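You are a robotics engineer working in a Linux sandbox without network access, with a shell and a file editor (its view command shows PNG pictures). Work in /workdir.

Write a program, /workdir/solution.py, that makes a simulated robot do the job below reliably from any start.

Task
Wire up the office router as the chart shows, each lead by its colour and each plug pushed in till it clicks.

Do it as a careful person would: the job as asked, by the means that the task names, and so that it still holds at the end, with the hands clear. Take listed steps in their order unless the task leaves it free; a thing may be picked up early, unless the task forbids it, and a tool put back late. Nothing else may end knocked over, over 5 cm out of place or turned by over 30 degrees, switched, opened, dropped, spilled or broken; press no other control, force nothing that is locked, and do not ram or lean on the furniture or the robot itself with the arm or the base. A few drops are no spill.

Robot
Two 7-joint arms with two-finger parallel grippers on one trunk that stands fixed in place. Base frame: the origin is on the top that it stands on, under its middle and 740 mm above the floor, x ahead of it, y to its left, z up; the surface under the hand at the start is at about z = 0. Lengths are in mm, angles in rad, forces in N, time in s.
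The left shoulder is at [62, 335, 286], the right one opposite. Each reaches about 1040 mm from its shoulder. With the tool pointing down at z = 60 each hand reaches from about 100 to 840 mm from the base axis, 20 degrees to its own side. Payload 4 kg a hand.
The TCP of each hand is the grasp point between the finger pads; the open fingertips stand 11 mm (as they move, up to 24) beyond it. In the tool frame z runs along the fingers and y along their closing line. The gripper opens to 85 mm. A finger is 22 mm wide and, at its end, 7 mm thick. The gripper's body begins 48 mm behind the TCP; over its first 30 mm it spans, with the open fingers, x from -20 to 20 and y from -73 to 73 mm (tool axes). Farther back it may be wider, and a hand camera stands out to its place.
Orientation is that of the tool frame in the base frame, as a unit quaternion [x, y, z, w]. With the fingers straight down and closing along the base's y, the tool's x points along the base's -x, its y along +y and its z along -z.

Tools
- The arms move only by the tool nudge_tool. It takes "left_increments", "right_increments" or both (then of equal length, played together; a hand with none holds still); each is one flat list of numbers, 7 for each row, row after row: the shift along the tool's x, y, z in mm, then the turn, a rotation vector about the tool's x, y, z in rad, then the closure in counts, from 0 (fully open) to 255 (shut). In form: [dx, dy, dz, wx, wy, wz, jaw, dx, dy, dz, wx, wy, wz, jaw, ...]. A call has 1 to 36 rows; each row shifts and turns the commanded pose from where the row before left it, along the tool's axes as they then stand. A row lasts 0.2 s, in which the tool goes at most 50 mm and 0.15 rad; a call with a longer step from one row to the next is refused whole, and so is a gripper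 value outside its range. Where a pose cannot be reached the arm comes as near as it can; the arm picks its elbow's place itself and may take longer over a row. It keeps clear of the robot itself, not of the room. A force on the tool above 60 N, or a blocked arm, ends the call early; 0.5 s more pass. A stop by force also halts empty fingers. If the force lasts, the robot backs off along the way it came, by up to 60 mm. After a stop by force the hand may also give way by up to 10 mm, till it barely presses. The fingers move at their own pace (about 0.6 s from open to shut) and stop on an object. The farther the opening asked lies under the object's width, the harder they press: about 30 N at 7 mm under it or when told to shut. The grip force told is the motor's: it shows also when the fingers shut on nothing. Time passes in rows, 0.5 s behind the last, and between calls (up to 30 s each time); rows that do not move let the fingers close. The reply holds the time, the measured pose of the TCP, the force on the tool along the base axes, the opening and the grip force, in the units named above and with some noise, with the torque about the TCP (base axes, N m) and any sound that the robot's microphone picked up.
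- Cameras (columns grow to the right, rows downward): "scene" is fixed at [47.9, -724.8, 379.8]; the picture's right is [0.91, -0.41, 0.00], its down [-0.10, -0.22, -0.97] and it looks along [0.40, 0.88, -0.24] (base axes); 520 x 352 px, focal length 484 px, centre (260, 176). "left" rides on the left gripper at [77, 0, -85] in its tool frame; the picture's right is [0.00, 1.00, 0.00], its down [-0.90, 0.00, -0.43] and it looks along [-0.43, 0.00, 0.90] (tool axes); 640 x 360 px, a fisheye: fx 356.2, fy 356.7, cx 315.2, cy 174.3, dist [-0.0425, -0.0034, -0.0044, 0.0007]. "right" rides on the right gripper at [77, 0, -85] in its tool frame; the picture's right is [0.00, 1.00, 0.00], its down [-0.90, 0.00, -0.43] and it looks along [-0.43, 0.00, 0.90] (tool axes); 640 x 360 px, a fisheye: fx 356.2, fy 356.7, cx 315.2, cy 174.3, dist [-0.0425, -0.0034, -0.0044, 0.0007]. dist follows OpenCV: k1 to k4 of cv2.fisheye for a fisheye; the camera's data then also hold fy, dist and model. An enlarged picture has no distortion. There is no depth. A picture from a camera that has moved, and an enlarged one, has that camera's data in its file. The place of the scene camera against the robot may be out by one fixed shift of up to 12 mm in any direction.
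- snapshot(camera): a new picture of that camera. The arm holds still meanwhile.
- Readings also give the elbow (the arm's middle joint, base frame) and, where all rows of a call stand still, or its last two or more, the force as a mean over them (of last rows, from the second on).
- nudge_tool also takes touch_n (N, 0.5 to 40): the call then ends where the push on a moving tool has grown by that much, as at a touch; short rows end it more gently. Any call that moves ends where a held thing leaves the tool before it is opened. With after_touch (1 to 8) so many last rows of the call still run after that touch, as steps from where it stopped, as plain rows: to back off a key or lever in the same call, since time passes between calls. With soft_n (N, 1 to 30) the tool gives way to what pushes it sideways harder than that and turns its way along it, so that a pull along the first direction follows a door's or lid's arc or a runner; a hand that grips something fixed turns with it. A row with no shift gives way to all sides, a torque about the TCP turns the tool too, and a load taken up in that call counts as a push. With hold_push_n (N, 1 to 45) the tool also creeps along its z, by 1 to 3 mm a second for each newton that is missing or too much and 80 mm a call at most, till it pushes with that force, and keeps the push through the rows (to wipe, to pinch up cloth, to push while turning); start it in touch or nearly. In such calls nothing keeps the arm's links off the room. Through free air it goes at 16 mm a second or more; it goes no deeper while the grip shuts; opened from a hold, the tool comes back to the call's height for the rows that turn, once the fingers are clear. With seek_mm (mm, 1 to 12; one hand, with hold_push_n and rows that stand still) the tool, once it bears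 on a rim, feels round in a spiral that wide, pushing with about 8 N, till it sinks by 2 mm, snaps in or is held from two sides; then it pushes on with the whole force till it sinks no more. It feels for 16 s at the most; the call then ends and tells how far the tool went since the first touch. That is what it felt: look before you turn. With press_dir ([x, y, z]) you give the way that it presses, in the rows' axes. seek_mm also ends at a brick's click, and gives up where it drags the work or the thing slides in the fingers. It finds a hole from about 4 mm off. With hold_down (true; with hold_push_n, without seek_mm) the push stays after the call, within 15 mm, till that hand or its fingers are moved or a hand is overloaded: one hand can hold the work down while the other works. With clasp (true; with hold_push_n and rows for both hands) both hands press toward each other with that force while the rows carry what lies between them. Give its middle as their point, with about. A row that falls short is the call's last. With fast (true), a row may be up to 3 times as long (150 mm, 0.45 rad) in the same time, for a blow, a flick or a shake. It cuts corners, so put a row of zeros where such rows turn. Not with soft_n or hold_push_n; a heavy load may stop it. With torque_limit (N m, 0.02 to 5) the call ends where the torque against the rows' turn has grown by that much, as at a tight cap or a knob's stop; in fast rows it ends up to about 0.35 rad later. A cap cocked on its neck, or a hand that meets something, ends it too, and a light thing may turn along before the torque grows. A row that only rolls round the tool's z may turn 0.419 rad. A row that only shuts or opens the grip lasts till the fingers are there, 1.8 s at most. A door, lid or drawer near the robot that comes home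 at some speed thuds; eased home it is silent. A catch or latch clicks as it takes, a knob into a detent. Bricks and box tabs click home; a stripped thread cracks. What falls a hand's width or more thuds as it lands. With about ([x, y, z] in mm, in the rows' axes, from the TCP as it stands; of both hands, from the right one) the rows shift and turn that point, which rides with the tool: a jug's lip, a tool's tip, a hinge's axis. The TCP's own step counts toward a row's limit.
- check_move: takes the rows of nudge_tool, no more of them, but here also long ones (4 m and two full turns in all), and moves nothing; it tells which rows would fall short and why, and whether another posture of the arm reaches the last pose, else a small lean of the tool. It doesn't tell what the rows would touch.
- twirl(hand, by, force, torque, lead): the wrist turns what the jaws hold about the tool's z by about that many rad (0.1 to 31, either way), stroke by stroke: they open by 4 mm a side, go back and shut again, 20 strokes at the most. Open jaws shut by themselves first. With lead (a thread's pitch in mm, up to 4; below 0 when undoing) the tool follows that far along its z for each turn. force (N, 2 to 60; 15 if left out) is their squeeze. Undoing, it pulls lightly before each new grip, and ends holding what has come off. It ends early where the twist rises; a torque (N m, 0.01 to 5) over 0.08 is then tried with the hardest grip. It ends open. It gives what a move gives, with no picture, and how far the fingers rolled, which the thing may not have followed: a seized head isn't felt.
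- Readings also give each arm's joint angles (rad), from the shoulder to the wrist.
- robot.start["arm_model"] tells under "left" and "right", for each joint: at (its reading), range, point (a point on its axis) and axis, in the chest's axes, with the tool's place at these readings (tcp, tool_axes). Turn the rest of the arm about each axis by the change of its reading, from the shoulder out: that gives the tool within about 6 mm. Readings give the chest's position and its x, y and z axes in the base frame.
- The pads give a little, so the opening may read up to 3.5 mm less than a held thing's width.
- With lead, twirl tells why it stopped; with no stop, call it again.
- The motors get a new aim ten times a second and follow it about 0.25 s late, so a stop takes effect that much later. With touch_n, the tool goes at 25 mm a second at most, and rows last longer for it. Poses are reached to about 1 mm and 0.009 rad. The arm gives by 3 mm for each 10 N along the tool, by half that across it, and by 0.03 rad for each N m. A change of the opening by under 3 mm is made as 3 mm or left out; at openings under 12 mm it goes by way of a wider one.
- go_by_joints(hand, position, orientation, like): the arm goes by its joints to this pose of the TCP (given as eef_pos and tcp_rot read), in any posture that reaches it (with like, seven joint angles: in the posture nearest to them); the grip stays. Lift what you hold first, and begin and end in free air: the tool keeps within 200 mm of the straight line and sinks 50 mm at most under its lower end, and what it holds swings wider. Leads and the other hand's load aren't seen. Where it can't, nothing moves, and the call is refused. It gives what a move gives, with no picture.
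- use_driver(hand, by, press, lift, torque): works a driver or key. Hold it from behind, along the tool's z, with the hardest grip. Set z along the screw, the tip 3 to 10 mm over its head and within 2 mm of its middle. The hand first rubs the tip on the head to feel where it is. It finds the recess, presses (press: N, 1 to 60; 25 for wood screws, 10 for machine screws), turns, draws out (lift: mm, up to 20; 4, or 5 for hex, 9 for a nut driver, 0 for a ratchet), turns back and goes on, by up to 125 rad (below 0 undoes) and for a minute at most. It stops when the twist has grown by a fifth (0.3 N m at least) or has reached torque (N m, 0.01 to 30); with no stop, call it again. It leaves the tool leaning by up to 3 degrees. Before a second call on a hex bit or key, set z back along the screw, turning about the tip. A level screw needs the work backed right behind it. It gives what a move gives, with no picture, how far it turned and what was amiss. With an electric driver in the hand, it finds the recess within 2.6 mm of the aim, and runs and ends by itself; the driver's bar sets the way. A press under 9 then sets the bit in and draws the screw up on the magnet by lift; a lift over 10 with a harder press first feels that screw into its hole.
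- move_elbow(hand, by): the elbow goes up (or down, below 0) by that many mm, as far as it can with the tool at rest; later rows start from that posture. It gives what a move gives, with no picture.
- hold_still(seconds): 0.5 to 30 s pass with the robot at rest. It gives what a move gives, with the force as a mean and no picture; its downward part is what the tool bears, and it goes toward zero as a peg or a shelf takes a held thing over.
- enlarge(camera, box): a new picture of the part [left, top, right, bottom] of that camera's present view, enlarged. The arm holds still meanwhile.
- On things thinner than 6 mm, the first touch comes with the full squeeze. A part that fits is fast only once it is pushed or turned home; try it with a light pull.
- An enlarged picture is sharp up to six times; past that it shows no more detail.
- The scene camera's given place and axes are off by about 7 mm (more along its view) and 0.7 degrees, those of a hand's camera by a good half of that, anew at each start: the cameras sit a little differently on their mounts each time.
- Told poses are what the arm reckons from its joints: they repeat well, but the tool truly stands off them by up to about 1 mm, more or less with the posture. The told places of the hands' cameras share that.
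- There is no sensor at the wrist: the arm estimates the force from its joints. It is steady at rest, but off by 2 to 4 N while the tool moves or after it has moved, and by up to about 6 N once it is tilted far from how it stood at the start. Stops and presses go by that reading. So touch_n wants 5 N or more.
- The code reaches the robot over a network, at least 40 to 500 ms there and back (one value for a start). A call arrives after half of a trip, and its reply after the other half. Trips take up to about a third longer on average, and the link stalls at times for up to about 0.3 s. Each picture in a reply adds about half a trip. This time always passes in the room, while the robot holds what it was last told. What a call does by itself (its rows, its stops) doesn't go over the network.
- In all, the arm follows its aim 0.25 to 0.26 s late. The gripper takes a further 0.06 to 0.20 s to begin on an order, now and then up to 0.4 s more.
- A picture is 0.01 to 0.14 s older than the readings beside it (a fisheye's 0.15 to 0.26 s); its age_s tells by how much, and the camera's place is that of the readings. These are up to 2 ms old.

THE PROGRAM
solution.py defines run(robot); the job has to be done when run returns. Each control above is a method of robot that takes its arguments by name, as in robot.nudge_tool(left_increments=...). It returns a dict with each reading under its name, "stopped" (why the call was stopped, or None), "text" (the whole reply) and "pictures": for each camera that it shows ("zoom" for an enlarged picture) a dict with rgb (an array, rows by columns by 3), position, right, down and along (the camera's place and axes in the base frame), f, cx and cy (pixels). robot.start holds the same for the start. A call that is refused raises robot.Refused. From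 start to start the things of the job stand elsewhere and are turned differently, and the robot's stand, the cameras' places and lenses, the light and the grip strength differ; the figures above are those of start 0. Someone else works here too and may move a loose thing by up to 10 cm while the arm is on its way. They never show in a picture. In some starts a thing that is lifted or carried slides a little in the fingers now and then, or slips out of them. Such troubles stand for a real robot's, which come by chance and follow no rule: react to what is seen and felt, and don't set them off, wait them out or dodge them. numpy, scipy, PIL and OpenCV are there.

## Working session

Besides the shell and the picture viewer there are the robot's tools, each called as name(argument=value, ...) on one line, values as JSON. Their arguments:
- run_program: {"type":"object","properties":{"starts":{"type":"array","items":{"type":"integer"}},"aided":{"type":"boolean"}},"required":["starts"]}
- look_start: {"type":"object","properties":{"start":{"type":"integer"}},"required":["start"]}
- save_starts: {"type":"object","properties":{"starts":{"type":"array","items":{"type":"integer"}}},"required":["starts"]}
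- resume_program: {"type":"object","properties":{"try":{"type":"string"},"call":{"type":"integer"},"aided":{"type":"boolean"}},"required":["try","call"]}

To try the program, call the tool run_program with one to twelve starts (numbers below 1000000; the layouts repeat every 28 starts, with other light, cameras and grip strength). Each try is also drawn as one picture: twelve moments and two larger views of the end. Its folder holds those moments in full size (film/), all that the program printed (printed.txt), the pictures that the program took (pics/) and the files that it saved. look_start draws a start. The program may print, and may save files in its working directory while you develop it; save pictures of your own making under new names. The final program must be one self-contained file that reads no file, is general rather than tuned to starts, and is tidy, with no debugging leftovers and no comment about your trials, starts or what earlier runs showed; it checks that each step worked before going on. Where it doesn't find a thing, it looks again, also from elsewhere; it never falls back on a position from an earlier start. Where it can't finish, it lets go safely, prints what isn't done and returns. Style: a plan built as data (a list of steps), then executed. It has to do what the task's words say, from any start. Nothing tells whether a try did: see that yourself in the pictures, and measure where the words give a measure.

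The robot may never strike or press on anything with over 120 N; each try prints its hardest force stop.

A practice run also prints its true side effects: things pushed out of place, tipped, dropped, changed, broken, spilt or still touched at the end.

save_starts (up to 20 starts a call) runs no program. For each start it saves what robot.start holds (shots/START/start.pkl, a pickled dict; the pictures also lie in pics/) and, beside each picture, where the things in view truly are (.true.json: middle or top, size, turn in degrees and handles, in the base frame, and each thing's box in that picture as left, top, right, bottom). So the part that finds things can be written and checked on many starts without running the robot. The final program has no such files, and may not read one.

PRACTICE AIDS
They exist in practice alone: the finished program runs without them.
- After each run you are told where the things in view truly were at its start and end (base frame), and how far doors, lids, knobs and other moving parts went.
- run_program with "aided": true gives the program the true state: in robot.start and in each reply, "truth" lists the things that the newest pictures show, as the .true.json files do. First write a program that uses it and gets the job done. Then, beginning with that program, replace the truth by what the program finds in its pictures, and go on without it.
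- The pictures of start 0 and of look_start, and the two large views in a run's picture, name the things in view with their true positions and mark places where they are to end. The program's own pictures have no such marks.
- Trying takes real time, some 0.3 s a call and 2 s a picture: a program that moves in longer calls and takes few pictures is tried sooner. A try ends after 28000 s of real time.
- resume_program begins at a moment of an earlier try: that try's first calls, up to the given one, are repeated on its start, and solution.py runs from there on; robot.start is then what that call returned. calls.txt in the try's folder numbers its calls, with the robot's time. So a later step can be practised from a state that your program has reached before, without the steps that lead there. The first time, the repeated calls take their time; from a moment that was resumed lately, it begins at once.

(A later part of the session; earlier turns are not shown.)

run_program(starts=[2016,2017,2021,2024,2025,2026,2027,2028,2030,2031,2037,2038], aided=false)

```text
start 2016: the program ran to its end; ended at 699 s after 468 calls; force stops 0; side effects: none; picture: runs/034_start2016/film.png
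truly, at the start (base frame, mm): black lead middle [265.0, 150.0, 3.0]; black plug middle [392.0, 164.0, 7.0], turned -110.0 degrees; black plug middle [356.0, 61.0, 7.0], turned -110.0 degrees; yellow lead middle [220.0, 257.0, 4.0]; yellow plug middle [337.0, 315.0, 7.0], turned -87.0 degrees; yellow plug middle [339.0, 204.0, 7.0], turned -90.0 degrees; blue lead middle [256.0, -74.0, 3.0]; blue plug middle [389.0, -48.0, 7.0], turned -97.0 degrees; blue plug middle [354.0, -145.0, 7.0], turned -103.0 degrees; red lead middle [283.0, -37.0, 4.0]; red plug middle [405.0, 2.0, 7.0], turned -96.0 degrees; red plug middle [393.0, -107.0, 7.0], turned -98.0 degrees; chart middle [659.0, 102.0, 170.0], turned -85.0 degrees
truly, at the end (base frame, mm): black lead middle [319.0, 214.0, 16.0]; black plug middle [431.0, 293.0, 36.0], turned -90.0 degrees; black plug middle [431.0, 138.0, 36.0], turned -90.0 degrees; yellow lead middle [319.0, 170.0, 18.0]; yellow plug middle [433.0, 247.0, 36.0], turned -90.0 degrees; yellow plug middle [433.0, 95.0, 36.0], turned -90.0 degrees; blue lead middle [321.0, -35.0, 17.0]; blue plug middle [433.0, 45.0, 36.0], turned -90.0 degrees; blue plug middle [433.0, -120.0, 36.0], turned -90.0 degrees; red lead middle [330.0, -120.0, 19.0]; red plug middle [433.0, 2.0, 36.0], turned -90.0 degrees; red plug middle [433.0, -240.0, 36.0], turned -90.0 degrees; volume knob middle [395.0, -506.0, 8.0], turned 0.0 degrees; four keycap middle [416.0, -558.0, 6.0], turned -89.0 degrees; times keycap middle [364.0, -558.0, 6.0], turned -100.0 degrees; divide keycap middle [338.0, -506.0, 6.0], turned -81.0 degrees

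start 2017: the program ran to its end; ended at 750 s after 466 calls; force stops 0; side effects: none; picture: runs/034_start2017/film.png
truly, at the start (base frame, mm): black lead middle [259.0, 7.0, 3.0]; black plug middle [329.0, 114.0, 7.0], turned -59.0 degrees; black plug middle [386.0, 19.0, 7.0], turned -59.0 degrees; yellow lead middle [286.0, 271.0, 3.0]; yellow plug middle [414.0, 294.0, 7.0], turned -105.0 degrees; yellow plug middle [386.0, 188.0, 7.0], turned -105.0 degrees; blue lead middle [158.0, -173.0, 3.0]; blue plug middle [284.0, -142.0, 7.0], turned -102.0 degrees; blue plug middle [262.0, -250.0, 7.0], turned -102.0 degrees; red lead middle [277.0, -90.0, 5.0]; red plug middle [398.0, -40.0, 7.0], turned -96.0 degrees; red plug middle [386.0, -150.0, 7.0], turned -96.0 degrees; chart middle [670.0, 155.0, 170.0], turned -91.0 degrees
truly, at the end (base frame, mm): black lead middle [320.0, 164.0, 17.0]; black plug middle [431.0, 243.0, 36.0], turned -90.0 degrees; black plug middle [431.0, 88.0, 36.0], turned -90.0 degrees; yellow lead middle [319.0, 120.0, 18.0]; yellow plug middle [433.0, 197.0, 36.0], turned -90.0 degrees; yellow plug middle [433.0, 45.0, 36.0], turned -90.0 degrees; blue lead middle [320.0, -86.0, 18.0]; blue plug middle [433.0, -5.0, 36.0], turned -90.0 degrees; blue plug middle [433.0, -170.0, 36.0], turned -90.0 degrees; red lead middle [332.0, -174.0, 17.0]; red plug middle [433.0, -48.0, 36.0], turned -90.0 degrees; red plug middle [433.0, -290.0, 36.0], turned -90.0 degrees; volume knob middle [395.0, -556.0, 8.0], turned 0.0 degrees; divide keycap middle [338.0, -556.0, 6.0], turned -81.0 degrees; four keycap middle [416.0, -608.0, 6.0], turned -89.0 degrees; times keycap middle [364.0, -608.0, 6.0], turned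 -100.0 degrees

start 2021: the program ran to its end; ended at 733 s after 446 calls; force stops 0; side effects: none; picture: runs/034_start2021/film.png
truly, at the start (base frame, mm): black lead middle [252.0, 75.0, 4.0]; black plug middle [373.0, 108.0, 7.0], turned -101.0 degrees; black plug middle [359.0, 2.0, 7.0], turned -101.0 degrees; yellow lead middle [285.0, 45.0, 3.0]; yellow plug middle [354.0, 156.0, 7.0], turned -58.0 degrees; yellow plug middle [414.0, 63.0, 7.0], turned -57.0 degrees; blue lead middle [240.0, -153.0, 3.0]; blue plug middle [362.0, -114.0, 7.0], turned -99.0 degrees; blue plug middle [351.0, -224.0, 7.0], turned -97.0 degrees; red lead middle [221.0, -43.0, 5.0]; red plug middle [351.0, -52.0, 7.0], turned -120.0 degrees; red plug middle [296.0, -147.0, 7.0], turned -118.0 degrees; chart middle [662.0, 153.0, 170.0], turned -86.0 degrees
truly, at the end (base frame, mm): black lead middle [319.0, 167.0, 18.0]; black plug middle [431.0, 243.0, 36.0], turned -90.0 degrees; black plug middle [431.0, 88.0, 36.0], turned -90.0 degrees; yellow lead middle [319.0, 122.0, 17.0]; yellow plug middle [433.0, 197.0, 36.0], turned -90.0 degrees; yellow plug middle [433.0, 45.0, 36.0], turned -90.0 degrees; blue lead middle [321.0, -85.0, 17.0]; blue plug middle [433.0, -5.0, 36.0], turned -90.0 degrees; blue plug middle [433.0, -170.0, 36.0], turned -90.0 degrees; red lead middle [330.0, -170.0, 19.0]; red plug middle [433.0, -48.0, 36.0], turned -90.0 degrees; red plug middle [433.0, -290.0, 36.0], turned -90.0 degrees; volume knob middle [395.0, -556.0, 8.0], turned 0.0 degrees; divide keycap middle [338.0, -556.0, 6.0], turned -81.0 degrees; four keycap middle [416.0, -608.0, 6.0], turned -89.0 degrees; times keycap middle [364.0, -608.0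, 6.0], turned -100.0 degrees

start 2024: the program ran to its end; ended at 684 s after 452 calls; force stops 0; side effects: none; picture: runs/034_start2024/film.png
truly, at the start (base frame, mm): black lead middle [268.0, -72.0, 4.0]; black plug middle [383.0, -15.0, 7.0], turned -93.0 degrees; black plug middle [385.0, -125.0, 7.0], turned -89.0 degrees; yellow lead middle [281.0, 242.0, 3.0]; yellow plug middle [403.0, 284.0, 7.0], turned -96.0 degrees; yellow plug middle [391.0, 175.0, 7.0], turned -96.0 degrees; blue lead middle [197.0, -142.0, 3.0]; blue plug middle [309.0, -78.0, 7.0], turned -86.0 degrees; blue plug middle [319.0, -188.0, 7.0], turned -86.0 degrees; red lead middle [269.0, -108.0, 5.0]; red plug middle [385.0, -50.0, 7.0], turned -88.0 degrees; red plug middle [387.0, -160.0, 7.0], turned -88.0 degrees; chart middle [659.0, 86.0, 170.0], turned -90.0 degrees; volume knob middle [395.0, -556.0, 8.0], turned 0.0 degrees; divide keycap middle [338.0, -556.0, 6.0], turned -81.0 degrees
truly, at the end (base frame, mm): black lead middle [319.0, 167.0, 17.0]; black plug middle [431.0, 243.0, 35.0], turned -90.0 degrees; black plug middle [431.0, 88.0, 36.0], turned -90.0 degrees; yellow lead middle [319.0, 123.0, 17.0]; yellow plug middle [433.0, 197.0, 36.0], turned -90.0 degrees; yellow plug middle [433.0, 45.0, 36.0], turned -90.0 degrees; blue lead middle [321.0, -85.0, 17.0]; blue plug middle [433.0, -5.0, 36.0], turned -90.0 degrees; blue plug middle [433.0, -170.0, 36.0], turned -90.0 degrees; red lead middle [330.0, -170.0, 19.0]; red plug middle [433.0, -48.0, 36.0], turned -90.0 degrees; red plug middle [433.0, -290.0, 36.0], turned -90.0 degrees; volume knob middle [395.0, -556.0, 8.0], turned 0.0 degrees; divide keycap middle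 [338.0, -556.0, 6.0], turned -81.0 degrees; four keycap middle [416.0, -608.0, 6.0], turned -89.0 degrees; times keycap middle [364.0, -608.0, 6.0], turned -100.0 degrees

start 2025: the program ran to its end; ended at 731 s after 456 calls; force stops 0; side effects: none; picture: runs/034_start2025/film.png
truly, at the start (base frame, mm): black lead middle [300.0, 77.0, 4.0]; black plug middle [415.0, 133.0, 7.0], turned -89.0 degrees; black plug middle [417.0, 23.0, 7.0], turned -89.0 degrees; yellow lead middle [275.0, 283.0, 3.0]; yellow plug middle [405.0, 289.0, 7.0], turned -112.0 degrees; yellow plug middle [363.0, 187.0, 7.0], turned -112.0 degrees; blue lead middle [205.0, -261.0, 3.0]; blue plug middle [309.0, -183.0, 7.0], turned -78.0 degrees; blue plug middle [332.0, -290.0, 7.0], turned -78.0 degrees; red lead middle [234.0, -10.0, 3.0]; red plug middle [350.0, 49.0, 7.0], turned -88.0 degrees; red plug middle [353.0, -61.0, 7.0], turned -88.0 degrees; chart middle [677.0, 110.0, 170.0], turned -90.0 degrees
truly, at the end (base frame, mm): black lead middle [321.0, 152.0, 18.0]; black plug middle [431.0, 243.0, 36.0], turned -90.0 degrees; black plug middle [431.0, 88.0, 36.0], turned -90.0 degrees; yellow lead middle [321.0, 134.0, 19.0]; yellow plug middle [433.0, 197.0, 36.0], turned -90.0 degrees; yellow plug middle [433.0, 45.0, 36.0], turned -90.0 degrees; blue lead middle [321.0, -90.0, 17.0]; blue plug middle [433.0, -5.0, 36.0], turned -90.0 degrees; blue plug middle [433.0, -170.0, 36.0], turned -90.0 degrees; red lead middle [330.0, -168.0, 20.0]; red plug middle [433.0, -48.0, 36.0], turned -90.0 degrees; red plug middle [433.0, -290.0, 36.0], turned -90.0 degrees; volume knob middle [395.0, -556.0, 8.0], turned 0.0 degrees; divide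 keycap middle [338.0, -556.0, 6.0], turned -81.0 degrees; four keycap middle [416.0, -608.0, 6.0], turned -89.0 degrees; times keycap middle [364.0, -608.0, 6.0], turned -100.0 degrees

start 2026: the program ran to its end; ended at 635 s after 413 calls; force stops 0; side effects: none; picture: runs/034_start2026/film.png
truly, at the start (base frame, mm): black lead middle [272.0, 125.0, 3.0]; black plug middle [390.0, 172.0, 7.0], turned -93.0 degrees; black plug middle [384.0, 67.0, 7.0], turned -95.0 degrees; yellow lead middle [183.0, 42.0, 3.0]; yellow plug middle [261.0, 146.0, 7.0], turned -62.0 degrees; yellow plug middle [313.0, 44.0, 7.0], turned -65.0 degrees; blue lead middle [267.0, -130.0, 5.0]; blue plug middle [398.0, -93.0, 7.0], turned -96.0 degrees; blue plug middle [367.0, -206.0, 7.0], turned -100.0 degrees; red lead middle [239.0, -131.0, 3.0]; red plug middle [332.0, -43.0, 7.0], turned -71.0 degrees; red plug middle [370.0, -144.0, 7.0], turned -78.0 degrees; chart middle [651.0, 83.0, 170.0], turned -87.0 degrees; volume knob middle [395.0, -556.0, 8.0], turned 0.0 degrees
truly, at the end (base frame, mm): black lead middle [320.0, 167.0, 17.0]; black plug middle [431.0, 243.0, 36.0], turned -90.0 degrees; black plug middle [431.0, 88.0, 36.0], turned -90.0 degrees; yellow lead middle [319.0, 123.0, 18.0]; yellow plug middle [433.0, 197.0, 36.0], turned -90.0 degrees; yellow plug middle [433.0, 45.0, 36.0], turned -90.0 degrees; blue lead middle [320.0, -88.0, 17.0]; blue plug middle [433.0, -5.0, 36.0], turned -90.0 degrees; blue plug middle [433.0, -170.0, 36.0], turned -90.0 degrees; red lead middle [330.0, -169.0, 17.0]; red plug middle [433.0, -48.0, 36.0], turned -90.0 degrees; red plug middle [433.0, -290.0, 36.0], turned -90.0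 degrees; volume knob middle [395.0, -556.0, 8.0], turned 0.0 degrees; divide keycap middle [338.0, -556.0, 6.0], turned -81.0 degrees; four keycap middle [416.0, -608.0, 6.0], turned -89.0 degrees; times keycap middle [364.0, -608.0, 6.0], turned -100.0 degrees

start 2027: the program ran to its end; ended at 861 s after 509 calls; force stops 0; side effects: none; picture: runs/034_start2027/film.png
truly, at the start (base frame, mm): black lead middle [277.0, 145.0, 3.0]; black plug middle [402.0, 172.0, 7.0], turned -103.0 degrees; black plug middle [377.0, 65.0, 7.0], turned -103.0 degrees; yellow lead middle [165.0, 172.0, 3.0]; yellow plug middle [294.0, 180.0, 7.0], turned -111.0 degrees; yellow plug middle [253.0, 78.0, 7.0], turned -112.0 degrees; blue lead middle [179.0, -144.0, 3.0]; blue plug middle [289.0, -75.0, 7.0], turned -84.0 degrees; blue plug middle [302.0, -185.0, 7.0], turned -83.0 degrees; red lead middle [263.0, -33.0, 3.0]; red plug middle [378.0, 27.0, 7.0], turned -87.0 degrees; red plug middle [383.0, -82.0, 7.0], turned -87.0 degrees; chart middle [651.0, 64.0, 170.0], turned -90.0 degrees; volume knob middle [395.0, -556.0, 8.0], turned 0.0 degrees; divide keycap middle [338.0, -556.0, 6.0], turned -81.0 degrees
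truly, at the end (base frame, mm): black lead middle [319.0, 163.0, 18.0]; black plug middle [431.0, 243.0, 36.0], turned -90.0 degrees; black plug middle [431.0, 88.0, 36.0], turned -90.0 degrees; yellow lead middle [320.0, 127.0, 17.0]; yellow plug middle [433.0, 197.0, 36.0], turned -90.0 degrees; yellow plug middle [433.0, 45.0, 36.0], turned -90.0 degrees; blue lead middle [324.0, -109.0, 18.0]; blue plug middle [433.0, -5.0, 36.0], turned -90.0 degrees; blue plug middle [433.0, -170.0, 36.0], turned -90.0 degrees; red lead middle [333.0, -154.0, 22.0]; red plug middle [433.0, -48.0, 36.0], turned -90.0 degrees; red plug middle [433.0, -290.0, 36.0], turned -90.0 degrees; volume knob middle [395.0, -556.0, 8.0], turned 0.0 degrees; divide keycap middle [338.0, -556.0, 6.0], turned -81.0 degrees; four keycap middle [416.0, -608.0, 6.0], turned -89.0 degrees; times keycap middle [364.0, -608.0, 6.0], turned -100.0 degrees

start 2028: the program ran to its end; ended at 674 s after 464 calls; force stops 0; side effects: none; picture: runs/034_start2028/film.png
truly, at the start (base frame, mm): black lead middle [247.0, 8.0, 5.0]; black plug middle [326.0, 108.0, 7.0], turned -63.0 degrees; black plug middle [375.0, 10.0, 7.0], turned -64.0 degrees; yellow lead middle [218.0, 271.0, 3.0]; yellow plug middle [346.0, 252.0, 7.0], turned -124.0 degrees; yellow plug middle [285.0, 160.0, 7.0], turned -124.0 degrees; blue lead middle [187.0, -100.0, 4.0]; blue plug middle [312.0, -76.0, 7.0], turned -108.0 degrees; blue plug middle [287.0, -185.0, 7.0], turned -104.0 degrees; red lead middle [228.0, -82.0, 3.0]; red plug middle [347.0, -34.0, 7.0], turned -99.0 degrees; red plug middle [342.0, -146.0, 7.0], turned -93.0 degrees; chart middle [660.0, 18.0, 170.0], turned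 -86.0 degrees; volume knob middle [395.0, -556.0, 8.0], turned 0.0 degrees; divide keycap middle [338.0, -556.0, 6.0], turned -81.0 degrees
truly, at the end (base frame, mm): black lead middle [321.0, 153.0, 18.0]; black plug middle [431.0, 243.0, 36.0], turned -90.0 degrees; black plug middle [431.0, 88.0, 36.0], turned -90.0 degrees; yellow lead middle [321.0, 134.0, 18.0]; yellow plug middle [433.0, 197.0, 36.0], turned -90.0 degrees; yellow plug middle [433.0, 45.0, 36.0], turned -90.0 degrees; blue lead middle [321.0, -87.0, 17.0]; blue plug middle [433.0, -5.0, 36.0], turned -90.0 degrees; blue plug middle [433.0, -170.0, 36.0], turned -90.0 degrees; red lead middle [330.0, -168.0, 19.0]; red plug middle [433.0, -48.0, 36.0], turned -90.0 degrees; red plug middle [433.0, -290.0, 36.0], turned -90.0 degrees; volume knob middle [395.0, -556.0, 8.0], turned 0.0 degrees; divide keycap middle [338.0, -556.0, 6.0], turned -81.0 degrees; four keycap middle [416.0, -608.0, 6.0], turned -89.0 degrees; times keycap middle [364.0, -608.0, 6.0], turned -100.0 degrees

start 2030: the program ran to its end; ended at 688 s after 470 calls; force stops 0; side effects: none; picture: runs/034_start2030/film.png
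truly, at the start (base frame, mm): black lead middle [301.0, 5.0, 3.0]; black plug middle [419.0, 54.0, 7.0], turned -93.0 degrees; black plug middle [414.0, -56.0, 7.0], turned -93.0 degrees; yellow lead middle [166.0, 165.0, 3.0]; yellow plug middle [293.0, 192.0, 7.0], turned -103.0 degrees; yellow plug middle [268.0, 84.0, 7.0], turned -103.0 degrees; blue lead middle [256.0, -77.0, 5.0]; blue plug middle [382.0, -104.0, 7.0], turned -127.0 degrees; blue plug middle [316.0, -193.0, 7.0], turned -126.0 degrees; red lead middle [193.0, -9.0, 5.0]; red plug middle [316.0, 31.0, 7.0], turned -97.0 degrees; red plug middle [303.0, -78.0, 7.0], turned -98.0 degrees; chart middle [673.0, 3.0, 170.0], turned -88.0 degrees
truly, at the end (base frame, mm): black lead middle [319.0, 167.0, 18.0]; black plug middle [431.0, 243.0, 36.0], turned -90.0 degrees; black plug middle [431.0, 88.0, 36.0], turned -90.0 degrees; yellow lead middle [319.0, 123.0, 17.0]; yellow plug middle [433.0, 197.0, 36.0], turned -90.0 degrees; yellow plug middle [433.0, 45.0, 36.0], turned -90.0 degrees; blue lead middle [321.0, -86.0, 17.0]; blue plug middle [433.0, -5.0, 36.0], turned -90.0 degrees; blue plug middle [433.0, -170.0, 36.0], turned -90.0 degrees; red lead middle [330.0, -169.0, 19.0]; red plug middle [433.0, -48.0, 36.0], turned -90.0 degrees; red plug middle [433.0, -290.0, 36.0], turned -90.0 degrees; volume knob middle [395.0, -556.0, 8.0], turned 0.0 degrees; divide keycap middle [338.0, -556.0, 6.0], turned -81.0 degrees; four keycap middle [416.0, -608.0, 6.0], turned -89.0 degrees; times keycap middle [364.0, -608.0, 6.0], turned -100.0 degrees

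start 2031: the program ran to its end; ended at 707 s after 461 calls; force stops 0; side effects: none; picture: runs/034_start2031/film.png
truly, at the start (base frame, mm): black lead middle [221.0, 13.0, 3.0]; black plug middle [298.0, 103.0, 7.0], turned -78.0 degrees; black plug middle [359.0, 3.0, 7.0], turned -69.0 degrees; yellow lead middle [290.0, 146.0, 3.0]; yellow plug middle [419.0, 159.0, 7.0], turned -109.0 degrees; yellow plug middle [383.0, 55.0, 7.0], turned -109.0 degrees; blue lead middle [226.0, -182.0, 3.0]; blue plug middle [342.0, -125.0, 7.0], turned -89.0 degrees; blue plug middle [344.0, -235.0, 7.0], turned -89.0 degrees; red lead middle [174.0, 0.0, 4.0]; red plug middle [284.0, 65.0, 7.0], turned -88.0 degrees; red plug middle [298.0, -45.0, 7.0], turned -81.0 degrees; chart middle [661.0, 122.0, 170.0], turned -87.0 degrees
truly, at the end (base frame, mm): black lead middle [319.0, 167.0, 18.0]; black plug middle [431.0, 243.0, 36.0], turned -90.0 degrees; black plug middle [431.0, 88.0, 36.0], turned -90.0 degrees; yellow lead middle [319.0, 123.0, 17.0]; yellow plug middle [433.0, 197.0, 36.0], turned -90.0 degrees; yellow plug middle [433.0, 45.0, 36.0], turned -90.0 degrees; blue lead middle [323.0, -107.0, 18.0]; blue plug middle [433.0, -5.0, 36.0], turned -90.0 degrees; blue plug middle [433.0, -170.0, 36.0], turned -90.0 degrees; red lead middle [336.0, -150.0, 20.0]; red plug middle [433.0, -48.0, 36.0], turned -90.0 degrees; red plug middle [433.0, -290.0, 36.0], turned -90.0 degrees; volume knob middle [395.0, -556.0, 8.0], turned 0.0 degrees; divide keycap middle [338.0, -556.0, 6.0], turned -81.0 degrees; four keycap middle [416.0, -608.0, 6.0], turned -89.0 degrees; times keycap middle [364.0, -608.0, 6.0], turned -100.0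 degrees
Setback: the fingers hold a cord with the blue plug.

start 2037: the program ran to its end; ended at 618 s after 427 calls; force stops 0; side effects: none; picture: runs/034_start2037/film.png
truly, at the start (base frame, mm): black lead middle [263.0, 60.0, 4.0]; black plug middle [377.0, 110.0, 7.0], turned -92.0 degrees; black plug middle [381.0, 1.0, 7.0], turned -93.0 degrees; yellow lead middle [158.0, 32.0, 4.0]; yellow plug middle [247.0, 135.0, 7.0], turned -59.0 degrees; yellow plug middle [284.0, 24.0, 7.0], turned -68.0 degrees; blue lead middle [269.0, -192.0, 3.0]; blue plug middle [369.0, -110.0, 7.0], turned -76.0 degrees; blue plug middle [397.0, -216.0, 7.0], turned -76.0 degrees; red lead middle [256.0, 22.0, 3.0]; red plug middle [386.0, 48.0, 7.0], turned -104.0 degrees; red plug middle [354.0, -58.0, 7.0], turned -100.0 degrees; chart middle [656.0, 113.0, 170.0], turned -90.0 degrees
truly, at the end (base frame, mm): black lead middle [319.0, 166.0, 17.0]; black plug middle [431.0, 243.0, 36.0], turned -90.0 degrees; black plug middle [431.0, 88.0, 36.0], turned -90.0 degrees; yellow lead middle [319.0, 121.0, 18.0]; yellow plug middle [433.0, 197.0, 36.0], turned -90.0 degrees; yellow plug middle [433.0, 45.0, 36.0], turned -90.0 degrees; blue lead middle [325.0, -110.0, 18.0]; blue plug middle [433.0, -5.0, 36.0], turned -90.0 degrees; blue plug middle [433.0, -170.0, 36.0], turned -90.0 degrees; red lead middle [333.0, -155.0, 22.0]; red plug middle [433.0, -48.0, 36.0], turned -90.0 degrees; red plug middle [433.0, -290.0, 36.0], turned -90.0 degrees; volume knob middle [395.0, -556.0, 8.0], turned 0.0 degrees; divide keycap middle [338.0, -556.0, 6.0], turned -81.0 degrees; four keycap middle [416.0, -608.0, 6.0], turned -89.0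 degrees; times keycap middle [364.0, -608.0, 6.0], turned -100.0 degrees

start 2038: the program ran to its end; ended at 644 s after 431 calls; force stops 0; side effects: none; picture: runs/034_start2038/film.png
truly, at the start (base frame, mm): black lead middle [282.0, -14.0, 3.0]; black plug middle [402.0, 33.0, 7.0], turned -94.0 degrees; black plug middle [394.0, -76.0, 7.0], turned -94.0 degrees; yellow lead middle [260.0, 206.0, 3.0]; yellow plug middle [353.0, 296.0, 7.0], turned -71.0 degrees; yellow plug middle [389.0, 192.0, 7.0], turned -71.0 degrees; blue lead middle [205.0, -232.0, 4.0]; blue plug middle [328.0, -192.0, 7.0], turned -97.0 degrees; blue plug middle [315.0, -301.0, 7.0], turned -97.0 degrees; red lead middle [285.0, -176.0, 3.0]; red plug middle [400.0, -117.0, 7.0], turned -88.0 degrees; red plug middle [404.0, -227.0, 7.0], turned -88.0 degrees; chart middle [663.0, -29.0, 170.0], turned -85.0 degrees; volume knob middle [395.0, -556.0, 8.0], turned 0.0 degrees; divide keycap middle [338.0, -556.0, 6.0], turned -81.0 degrees
truly, at the end (base frame, mm): black lead middle [319.0, 167.0, 18.0]; black plug middle [431.0, 243.0, 36.0], turned -90.0 degrees; black plug middle [431.0, 88.0, 36.0], turned -90.0 degrees; yellow lead middle [319.0, 123.0, 17.0]; yellow plug middle [433.0, 197.0, 36.0], turned -90.0 degrees; yellow plug middle [433.0, 45.0, 36.0], turned -90.0 degrees; blue lead middle [320.0, -87.0, 18.0]; blue plug middle [433.0, -5.0, 36.0], turned -90.0 degrees; blue plug middle [433.0, -170.0, 36.0], turned -90.0 degrees; red lead middle [330.0, -169.0, 17.0]; red plug middle [433.0, -48.0, 36.0], turned -90.0 degrees; red plug middle [433.0, -290.0, 36.0], turned -90.0 degrees; volume knob middle [395.0, -556.0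, 8.0], turned 0.0 degrees; divide keycap middle [338.0, -556.0, 6.0], turned -81.0 degrees; four keycap middle [416.0, -608.0, 6.0], turned -89.0 degrees; times keycap middle [364.0, -608.0, 6.0], turned -100.0 degrees
```

View /workdir/runs/034_start2031/film.png

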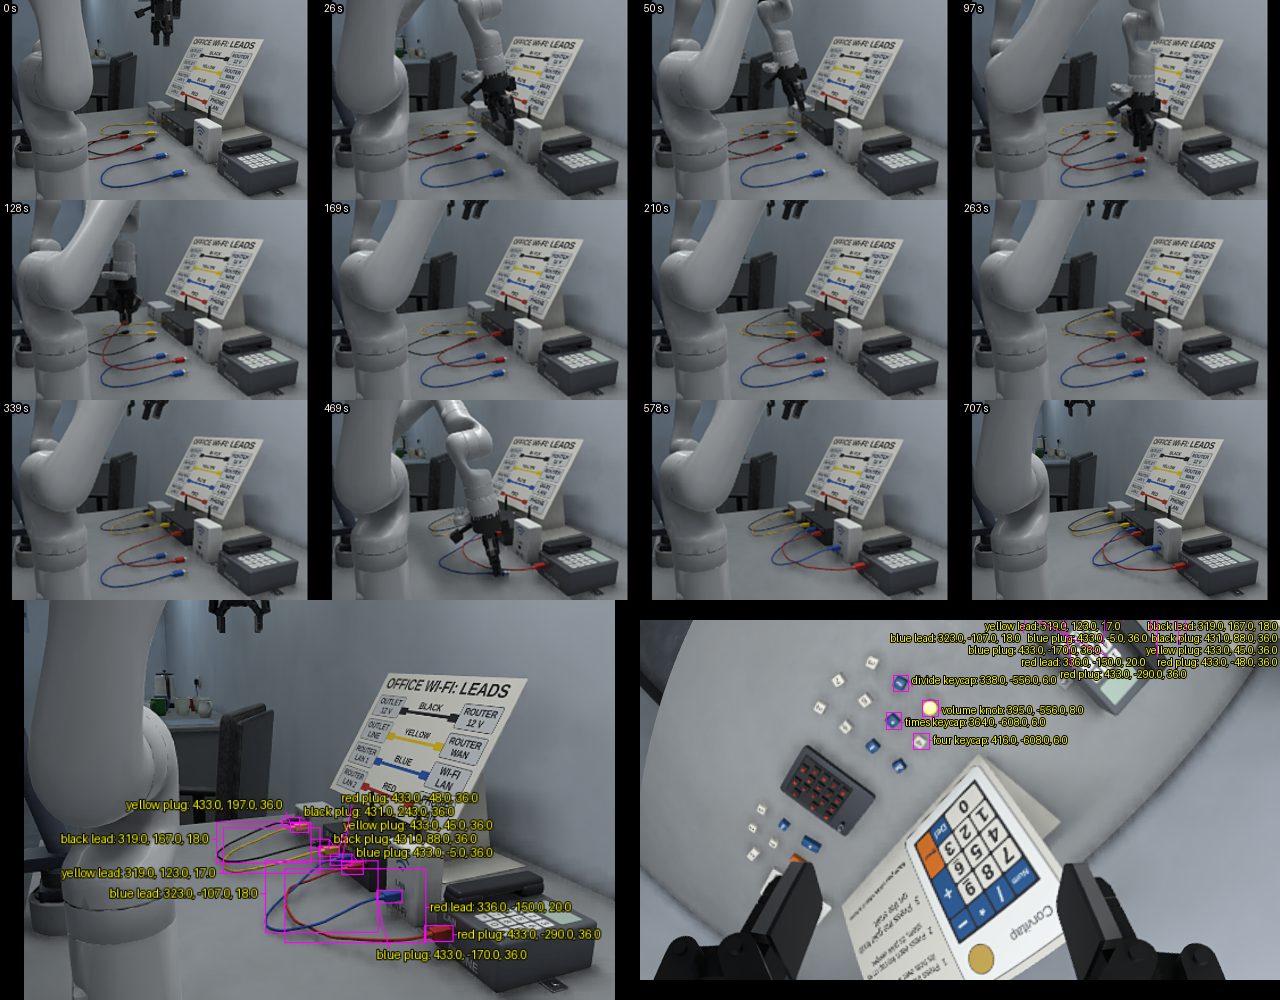

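```bash
cd /workdir && cp solution.py old/final_034.py && cp -r src old/src_034 && for d in runs/034_*; do echo "$d: $(cat $d/printed.txt | tr '\n' '|')"; done; ls runs/034_start2031 runs/034_start2031/pics | head -30; cat src/a_geom.py src/b_dev.py src/b_chart.py | cut -c1-160
```

```text
runs/034_start2016: 
runs/034_start2017: 
runs/034_start2021: 
runs/034_start2024: 
runs/034_start2025: 
runs/034_start2026: 
runs/034_start2027: 
runs/034_start2028: 
runs/034_start2030: 
runs/034_start2031: Setback: the fingers hold a cord with the blue plug.|
runs/034_start2037: 
runs/034_start2038: 
runs/034_start2031:
calls.txt
film
film.png
pics
printed.txt
solution.py

runs/034_start2031/pics:
000_left.json
000_left.png
000_right.json
000_right.png
000_scene.json
000_scene.png
005_zoom.json
005_zoom.png
008_left.json
008_left.png
009_zoom.json
009_zoom.png
011_left.json
011_left.png
014_left.json
014_left.png
016_zoom.json
016_zoom.png
019_zoom.json
019_zoom.png
021_zoom.json
"""Wire up the office router as its chart shows.

The hand cameras read the chart and find the sockets. Then the leads on the desk are surveyed, a list of
moves is planned that keeps their cords out of each other's way, and each plug is pushed in till it clicks.
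Lengths are in mm, angles in rad and forces in N; a pose on the desk is x, y and yaw.
"""
from collections import Counter, defaultdict, namedtuple
from functools import cache
from itertools import combinations, product

import cv2
import numpy as np
from scipy.ndimage import white_tophat
from scipy.optimize import least_squares, linear_sum_assignment, minimize
from scipy.spatial.transform import Rotation

# ---- Geometry and cameras ----

UP = np.array([0.0, 0.0, 1.0])
rad = np.radians


def heading(yaw):
    return np.array([np.cos(yaw), np.sin(yaw), 0.0])


def wrap(angle):
    return (angle + np.pi) % (2 * np.pi) - np.pi


def attitude(yaw=0.0, tilt=0.0, roll=0.0):
    """Tool axes: fingers down, camera at the rear, fingertips swung ahead by tilt."""
    return Rotation.from_euler("ZXY", [yaw, roll, -tilt]).as_matrix() @ np.diag([-1.0, 1.0, -1.0])


def sample(image, uv):
    """Bilinear values of a float image at the points uv (..., 2)."""
    flat = np.asarray(uv, np.float32).reshape(-1, 2)
    grid = np.resize(flat, (-(-len(flat) // 1024), 1024, 2))
    got = cv2.remap(image, grid, None, cv2.INTER_LINEAR, borderMode=cv2.BORDER_REPLICATE)
    return got.reshape(-1, *image.shape[2:])[:len(flat)].reshape(*uv.shape[:-1], *image.shape[2:])


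def blur(image, sigma):
    return cv2.GaussianBlur(image, (0, 0), sigma)


class View:
    """A picture with its camera's place; the rows of axes are right, down and along."""

    def __init__(self, data, position, axes):
        self.data, self.position, self.axes = data, np.asarray(position, float), np.asarray(axes, float)
        self.rgb = data["rgb"].astype(np.float32)
        self.focal = np.array([data["f"], data.get("fy", data["f"])])
        self.centre = np.array([data["cx"], data["cy"]]) - 0.5
        self.dist = data.get("dist")

    def _stretch(self, angle):
        a = angle * angle
        return 1 + a * (self.dist[0] + a * (self.dist[1] + a * (self.dist[2] + a * self.dist[3])))

    def project(self, points):
        q = (points - self.position) @ self.axes.T
        if self.dist is None:
            return self.centre + self.focal * q[..., :2] / np.maximum(q[..., 2:], 1e-3)
        off = np.maximum(np.hypot(q[..., :1], q[..., 1:2]), 1e-9)
        angle = np.arctan2(off, q[..., 2:])
        return self.centre + self.focal * q[..., :2] * angle * self._stretch(angle) / off

    def sees(self, points, margin=2):
        uv = self.project(points)
        return ((uv > margin) & (uv < np.array(self.rgb.shape[1::-1]) - 1 - margin)).all(-1)

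    def at_height(self, points, z):
        """Where the lines of sight through the points meet the level z."""
        rays = points - self.position
        return self.position + rays * (z - self.position[2]) / rays[..., 2:]


MOUNT_PLACE = np.array([76.8, 0.0, -84.5])
MOUNT_AXES = np.array([[0, 1, 0], [-0.9026, 0, -0.4305], [-0.4305, 0, 0.9026]])


def mount(error):
    """A hand camera's place and axes in the tool frame, given its six mounting errors."""
    return MOUNT_PLACE + error[:3] @ MOUNT_AXES, Rotation.from_rotvec(error[3:]).as_matrix().T @ MOUNT_AXES


def edge_points(image, uv, normals, reach):
    """The steepest rise of the image along each normal, and how steep it is."""
    steps = np.linspace(-reach, reach, 41)
    line = uv[:, None] + steps[:, None] * normals[:, None]
    rise = sample(image, line + normals[:, None]) - sample(image, line - normals[:, None])
    peak = rise.max(1)
    weight = np.clip(rise - 0.5 * peak[:, None], 0, None) + 1e-9
    return uv + normals * ((weight * steps).sum(1) / weight.sum(1))[:, None], peak


def pad_outline(gap):
    """Points on the open finger pads' outline in the tool frame, its direction and its outer side."""
    g, tip = gap / 2, 11.3
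    edges = [([-11, g, tip - 6], [-11, g, tip - 35], [0, -1, 0], 24),
             ([-6, g, tip], [6, g, tip], [0, -1, 0], 12),
             ([10.07, g + 1, tip - 2.1], [10.07, g + 6, tip - 2.1], [0, 0, 1], 12),
             ([11, g + 8, tip - 4], [11, g + 8, tip - 9], [0, 1, 0], 6)]
    rows = [np.array([point, np.subtract(b, a), out]) * [1, side, 1]
            for side in (1, -1) for a, b, out, n in edges for point in np.linspace(a, b, n)]
    return np.moveaxis(np.array(rows), 1, 0)


def fit_mount(data, gap):
    """The camera's mounting errors from the outline of its own fingers, and the share of it that fits."""
    points, along, outward = pad_outline(gap)
    view = View(data, *mount(np.zeros(6)))
    uv = view.project(points)
    normals = (view.project(points + 0.01 * along) - uv)[:, ::-1] * [1, -1]
    normals *= np.sign(((view.project(points + 0.1 * outward) - uv) * normals).sum(1))[:, None]
    normals /= np.linalg.norm(normals, axis=1)[:, None]
    grey = view.rgb.mean(2)
    soft = np.log(blur(grey, 1.5) + 15)
    shifts = np.mgrid[-13:13.1:0.8, -13:13.1:0.8, -22:22.1:2].reshape(3, -1).T
    tried = view.project(points[::2] - (shifts @ MOUNT_AXES)[:, None])
    contrast = sample(soft, tried + 3 * normals[::2]) - sample(soft, tried - 3 * normals[::2])
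    error = np.r_[shifts[np.clip(contrast, -0.3, 0.5).mean(1).argmax()], 0, 0, 0]

    def outline(e):
        view.position, view.axes = mount(e)
        return view.project(points)

    for reach in (5, 3, 3):
        found, strength = edge_points(blur(grey, 0.6), outline(error), normals, reach)
        good = (strength > 6) & view.sees(points)

        def misfit(e):
            return np.r_[((outline(e) - found) * normals).sum(1)[good] / 0.4, e / [5, 5, 8, 0.005, 0.005, 0.005]]

        error = least_squares(misfit, error, loss="cauchy", x_scale=[1, 1, 1, 0.01, 0.01, 0.01]).x
    return error, (np.abs(misfit(error)[:-6]) < 1.5).sum() / len(points)
# ---- The devices and their sockets ----

SOCKET_Z = 36.0
LABEL_WIDTH = {"12 V": 24.8, "LINE": 27.5, "WAN": 28.8, "LAN": 24.5, "LAN 1": 33.9, "LAN 2": 33.9}
# Each device's front: its width and height, the width of its printed name, the grey levels of
# face, socket rim and print, and how far each socket lies to the left of the middle.
DEVICES = {
    "OUTLET": dict(width=104, height=64, name=64.8, greys=(1.0, 0.75, 0.0), sockets={"12 V": 23, "LINE": -23}),
    "ROUTER": dict(width=200, height=64, name=68.3, greys=(0.1, 0.8, 1.0),
                   sockets={"12 V": 68, "WAN": 25, "LAN 1": -25, "LAN 2": -68}),
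    "WI-FI": dict(width=80, height=120, name=40.1, greys=(1.0, 0.75, 0.0), sockets={"LAN": 0}),
    "PHONE": dict(width=120, height=90, name=56.9, greys=(0.4, 0.8, 1.0), sockets={"LAN": 30}),
}
FRONT_TOP, FRONT_BOTTOM = 60, 5


def lettering(text, width, height):
    """Bold capitals that fill a box of that many pixels."""
    glyphs = []
    for letter in text:
        canvas = np.zeros((140, 140), np.uint8)
        cv2.putText(canvas, letter, (20, 110), cv2.FONT_HERSHEY_SIMPLEX, 4, 255, 19)
        x, y, w, h = cv2.boundingRect(canvas)
        w = {" ": 12, "1": round(1.45 * w)}.get(letter, w)
        if letter == "1":
            canvas[y + h - 14:y + h, x:x + w] = 255
        wide = {"I": 20, "-": 36, "1": 66, "2": 66, "L": 70, "E": 76, "F": 70, "T": 80, "P": 78, "W": 130, " ": 24}
        glyphs += [cv2.resize(canvas[12:116, x:x + w], (wide.get(letter, 90), 104)), np.zeros((104, 11), np.uint8)]
    word = np.hstack(glyphs[:-1]).astype(np.float32) / 255
    return cv2.resize(word, (round(width), round(height)), interpolation=cv2.INTER_AREA)


def draw_front(name, scale):
    """What a device's front looks like from ahead, in pixels of 1 / scale mm."""
    device, fine = DEVICES[name], 8
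    face, rim, ink = device["greys"]
    half = device["width"] // 2 - 4
    left, up = np.meshgrid(half - (np.arange(2 * half * fine) + 0.5) / fine,
                           FRONT_TOP - (np.arange((FRONT_TOP - FRONT_BOTTOM) * fine) + 0.5) / fine)
    image = np.full(left.shape, face, np.float32)
    words = [(name, 0, 14.4, device["name"], 11.5)]
    for label, at in device["sockets"].items():
        words.append((label, at, 51.8, LABEL_WIDTH[label], 8.6))
        dy, dz = np.abs(left - at), np.abs(up - SOCKET_Z)
        outside = np.hypot(dy, dz) - 3.3 if label == "12 V" else np.maximum(dy - 6.4, dz - 4.5)
        image[outside < 0.65] = rim
        image[outside < 0] = 0
    for text, at, z, width, height in words:
        word = lettering(text, width * fine, height * fine)
        row, col = round((FRONT_TOP - z - height / 2) * fine), round((half - at - width / 2) * fine)
        image[row:row + word.shape[0], col:col + word.shape[1]] += word * (ink - face)
    return cv2.resize(image, None, fx=scale / fine, fy=scale / fine, interpolation=cv2.INTER_AREA)


def front_grid(pose, shape, scale):
    """The base-frame points of a front's pixels; pose is x, y and yaw of its middle."""
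    rows, cols = np.indices(shape)
    left, z = (shape[1] / 2 - cols - 0.5) / scale, FRONT_TOP - (rows + 0.5) / scale
    return np.array([pose[0], pose[1], 0]) + left[..., None] * heading(pose[2] + np.pi / 2) + z[..., None] * UP


def detail(image, scale):
    return blur(image, 0.5 * scale) - blur(image, 4.0 * scale)


def likeness(a, b):
    a, b = a - a.mean(), b - b.mean()
    return float((a * b).sum() / np.sqrt((a * a).sum() * (b * b).sum() + 1e-9))


def find_devices(view, names):
    """Search a picture for the devices' fronts: name -> (likeness, pose)."""
    grey, slack, reach = view.rgb.mean(2), 8, 330
    templates = {name: blur(detail(draw_front(name, 1), 1), 0.8) for name in names}
    best, shape = {}, (FRONT_TOP - FRONT_BOTTOM + 2 * slack, 2 * reach)
    for yaw in rad([0, -8, 8]):
        for x in np.arange(view.position[0] + 80, view.position[0] + 270, 10):
            grid = front_grid((x, view.position[1], yaw), shape, 1) + slack * UP
            strip = blur(detail(sample(grey, view.project(grid)), 1), 0.5)
            for name, template in templates.items():
                _, score, _, (col, row) = cv2.minMaxLoc(cv2.matchTemplate(strip, template, cv2.TM_CCOEFF_NORMED))
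                if score > best.get(name, (0,))[0]:
                    h, w = template.shape
                    middle = grid[row:row + h, col:col + w].mean((0, 1))
                    best[name] = score, np.r_[view.at_height(middle, (FRONT_TOP + FRONT_BOTTOM) / 2)[:2], yaw]
    return {name: fit_device(view, name, pose) for name, (_, pose) in best.items()}


def fit_device(view, name, pose):
    """Shift and turn a front's pose till it fits the picture best: (likeness, pose)."""
    grey, template = view.rgb.mean(2), detail(draw_front(name, 2), 2)

    def unlike(p):
        return -likeness(detail(sample(grey, view.project(front_grid(p, template.shape, 2))), 2), template)

    fit = minimize(unlike, pose, method="Nelder-Mead",
                   options=dict(initial_simplex=pose + np.diag([1, 1, 0.05, 0])[:, :3], xatol=0.02, fatol=1e-4))
    return -fit.fun, fit.x
# ---- The chart ----

# The chart leans back. Each of its rows shows a lead between two boxes that name a device and its socket.
CHART_LEAN, CHART_Z, CHART_ROWS, CHART_BOXES = rad(30), 191, (90, 30, -30, -90), (142, -142)
CHART_WORDS = {"OUTLET": 81, "ROUTER": 81, "WI-FI": 50, "PHONE": 74,
               "12 V": 41, "LINE": 45, "WAN": 45, "LAN": 43, "LAN 1": 56, "LAN 2": 56}
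CHART_INKS = dict(black=(0.2, 0.2, 0.2), yellow=(1.0, 0.9, 0.2), blue=(0.2, 0.4, 0.9), red=(0.8, 0.25, 0.25))
SOCKETS = [(name, label) for name, device in DEVICES.items() for label in device["sockets"]]


def chart_grid(half_width, half_height, step=1):
    """The points of a piece of the chart, as mm to the left and up from its middle."""
    return np.mgrid[half_height:-half_height:-step, half_width:-half_width:-step][::-1] - step / 2


def chart_points(pose, left, up):
    slope = np.cos(CHART_LEAN) * UP + np.sin(CHART_LEAN) * heading(pose[2])
    return spot(pose, CHART_Z) + np.multiply.outer(left, heading(pose[2] + np.pi / 2)) + np.multiply.outer(up, slope)


def find_chart(view):
    """Search a picture for the pattern of the chart's rows: (likeness, pose)."""
    left, up = chart_grid(196, 120, 2)
    left, up = np.abs(left), up % 60 - 30
    leads = (left < 92) & (np.abs(up + 6) < np.where(left > 67, 8, 3))
    words = (np.abs(left - 142) < np.where(up > 0, 40, 23)) & (np.abs(np.abs(up) - 11) < 8)
    template, grid = detail(np.float32(-1.0 * leads - 0.4 * words), 1.5), chart_grid(440, 136, 2)
    grey, found = view.rgb.min(2), []
    for x, yaw in product(range(270, 460, 8), rad(np.arange(-9, 10, 3))):
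        pose = view.position * [1, 1, 0] + [x, 0, yaw]
        strip = detail(sample(grey, view.project(chart_points(pose, *grid))), 1.5)
        _, score, _, (col, row) = cv2.minMaxLoc(cv2.matchTemplate(strip, template, cv2.TM_CCOEFF_NORMED))
        middle = chart_points(pose, *(grid[:, row, col] - [195, 119]))
        found.append((score, np.r_[view.at_height(middle, CHART_Z)[:2], yaw]))
    return max(found, key=lambda item: item[0])


def best_pairing(scores):
    """The column for each row that gives the highest sum, and how much the cheapest swap would lose."""
    choice = linear_sum_assignment(scores, maximize=True)[1]
    loss = scores[:, choice].diagonal()[:, None] - scores[:, choice]
    return choice, (loss + loss.T)[np.triu_indices(len(choice), 1)].min()


def read_chart(view, pose):
    """The two sockets that the chart names for each colour; None unless all of it reads clearly."""
    def piece(left, up, *half):
        lefts, ups = chart_grid(*half, 0.5)
        return sample(view.rgb, view.project(chart_points(pose, left + lefts, up + ups)))

    def shows(text, left, up):
        """How well thin dark strokes there spell a text; thicker things in front count as blank."""
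        word = np.pad(lettering(text, 2 * CHART_WORDS[text], 30), 6)
        seen = piece(left, up, CHART_WORDS[text] // 2 + 8, 15).mean(2)
        strokes = cv2.morphologyEx(seen, cv2.MORPH_BLACKHAT, np.ones((13, 13)))
        return cv2.matchTemplate(detail(strokes, 1.5), detail(word, 1.5), cv2.TM_CCOEFF_NORMED).max()

    boxes = np.array([[shows(name, left, up + 11) + shows(label, left, up - 11) for name, label in SOCKETS]
                      for up in CHART_ROWS for left in CHART_BOXES])
    inks = np.array([np.median([piece(left, up - 6, 6, 3) / piece(left, up + 14, 6, 3).clip(1) for left in (80, -80)],
                               (0, 1, 2)) for up in CHART_ROWS])
    sockets, clearness = best_pairing(boxes)
    colours, distinctness = best_pairing(-np.linalg.norm(inks[:, None] - list(CHART_INKS.values()), axis=2))
    if clearness < 0.06 or distinctness < 0.3 or boxes[:, sockets].diagonal().min() < 1.0:
        return None
    rows = zip(colours, sockets.reshape(-1, 2))
    return {list(CHART_INKS)[colour]: [SOCKETS[n] for n in pair] for colour, pair in rows}
```

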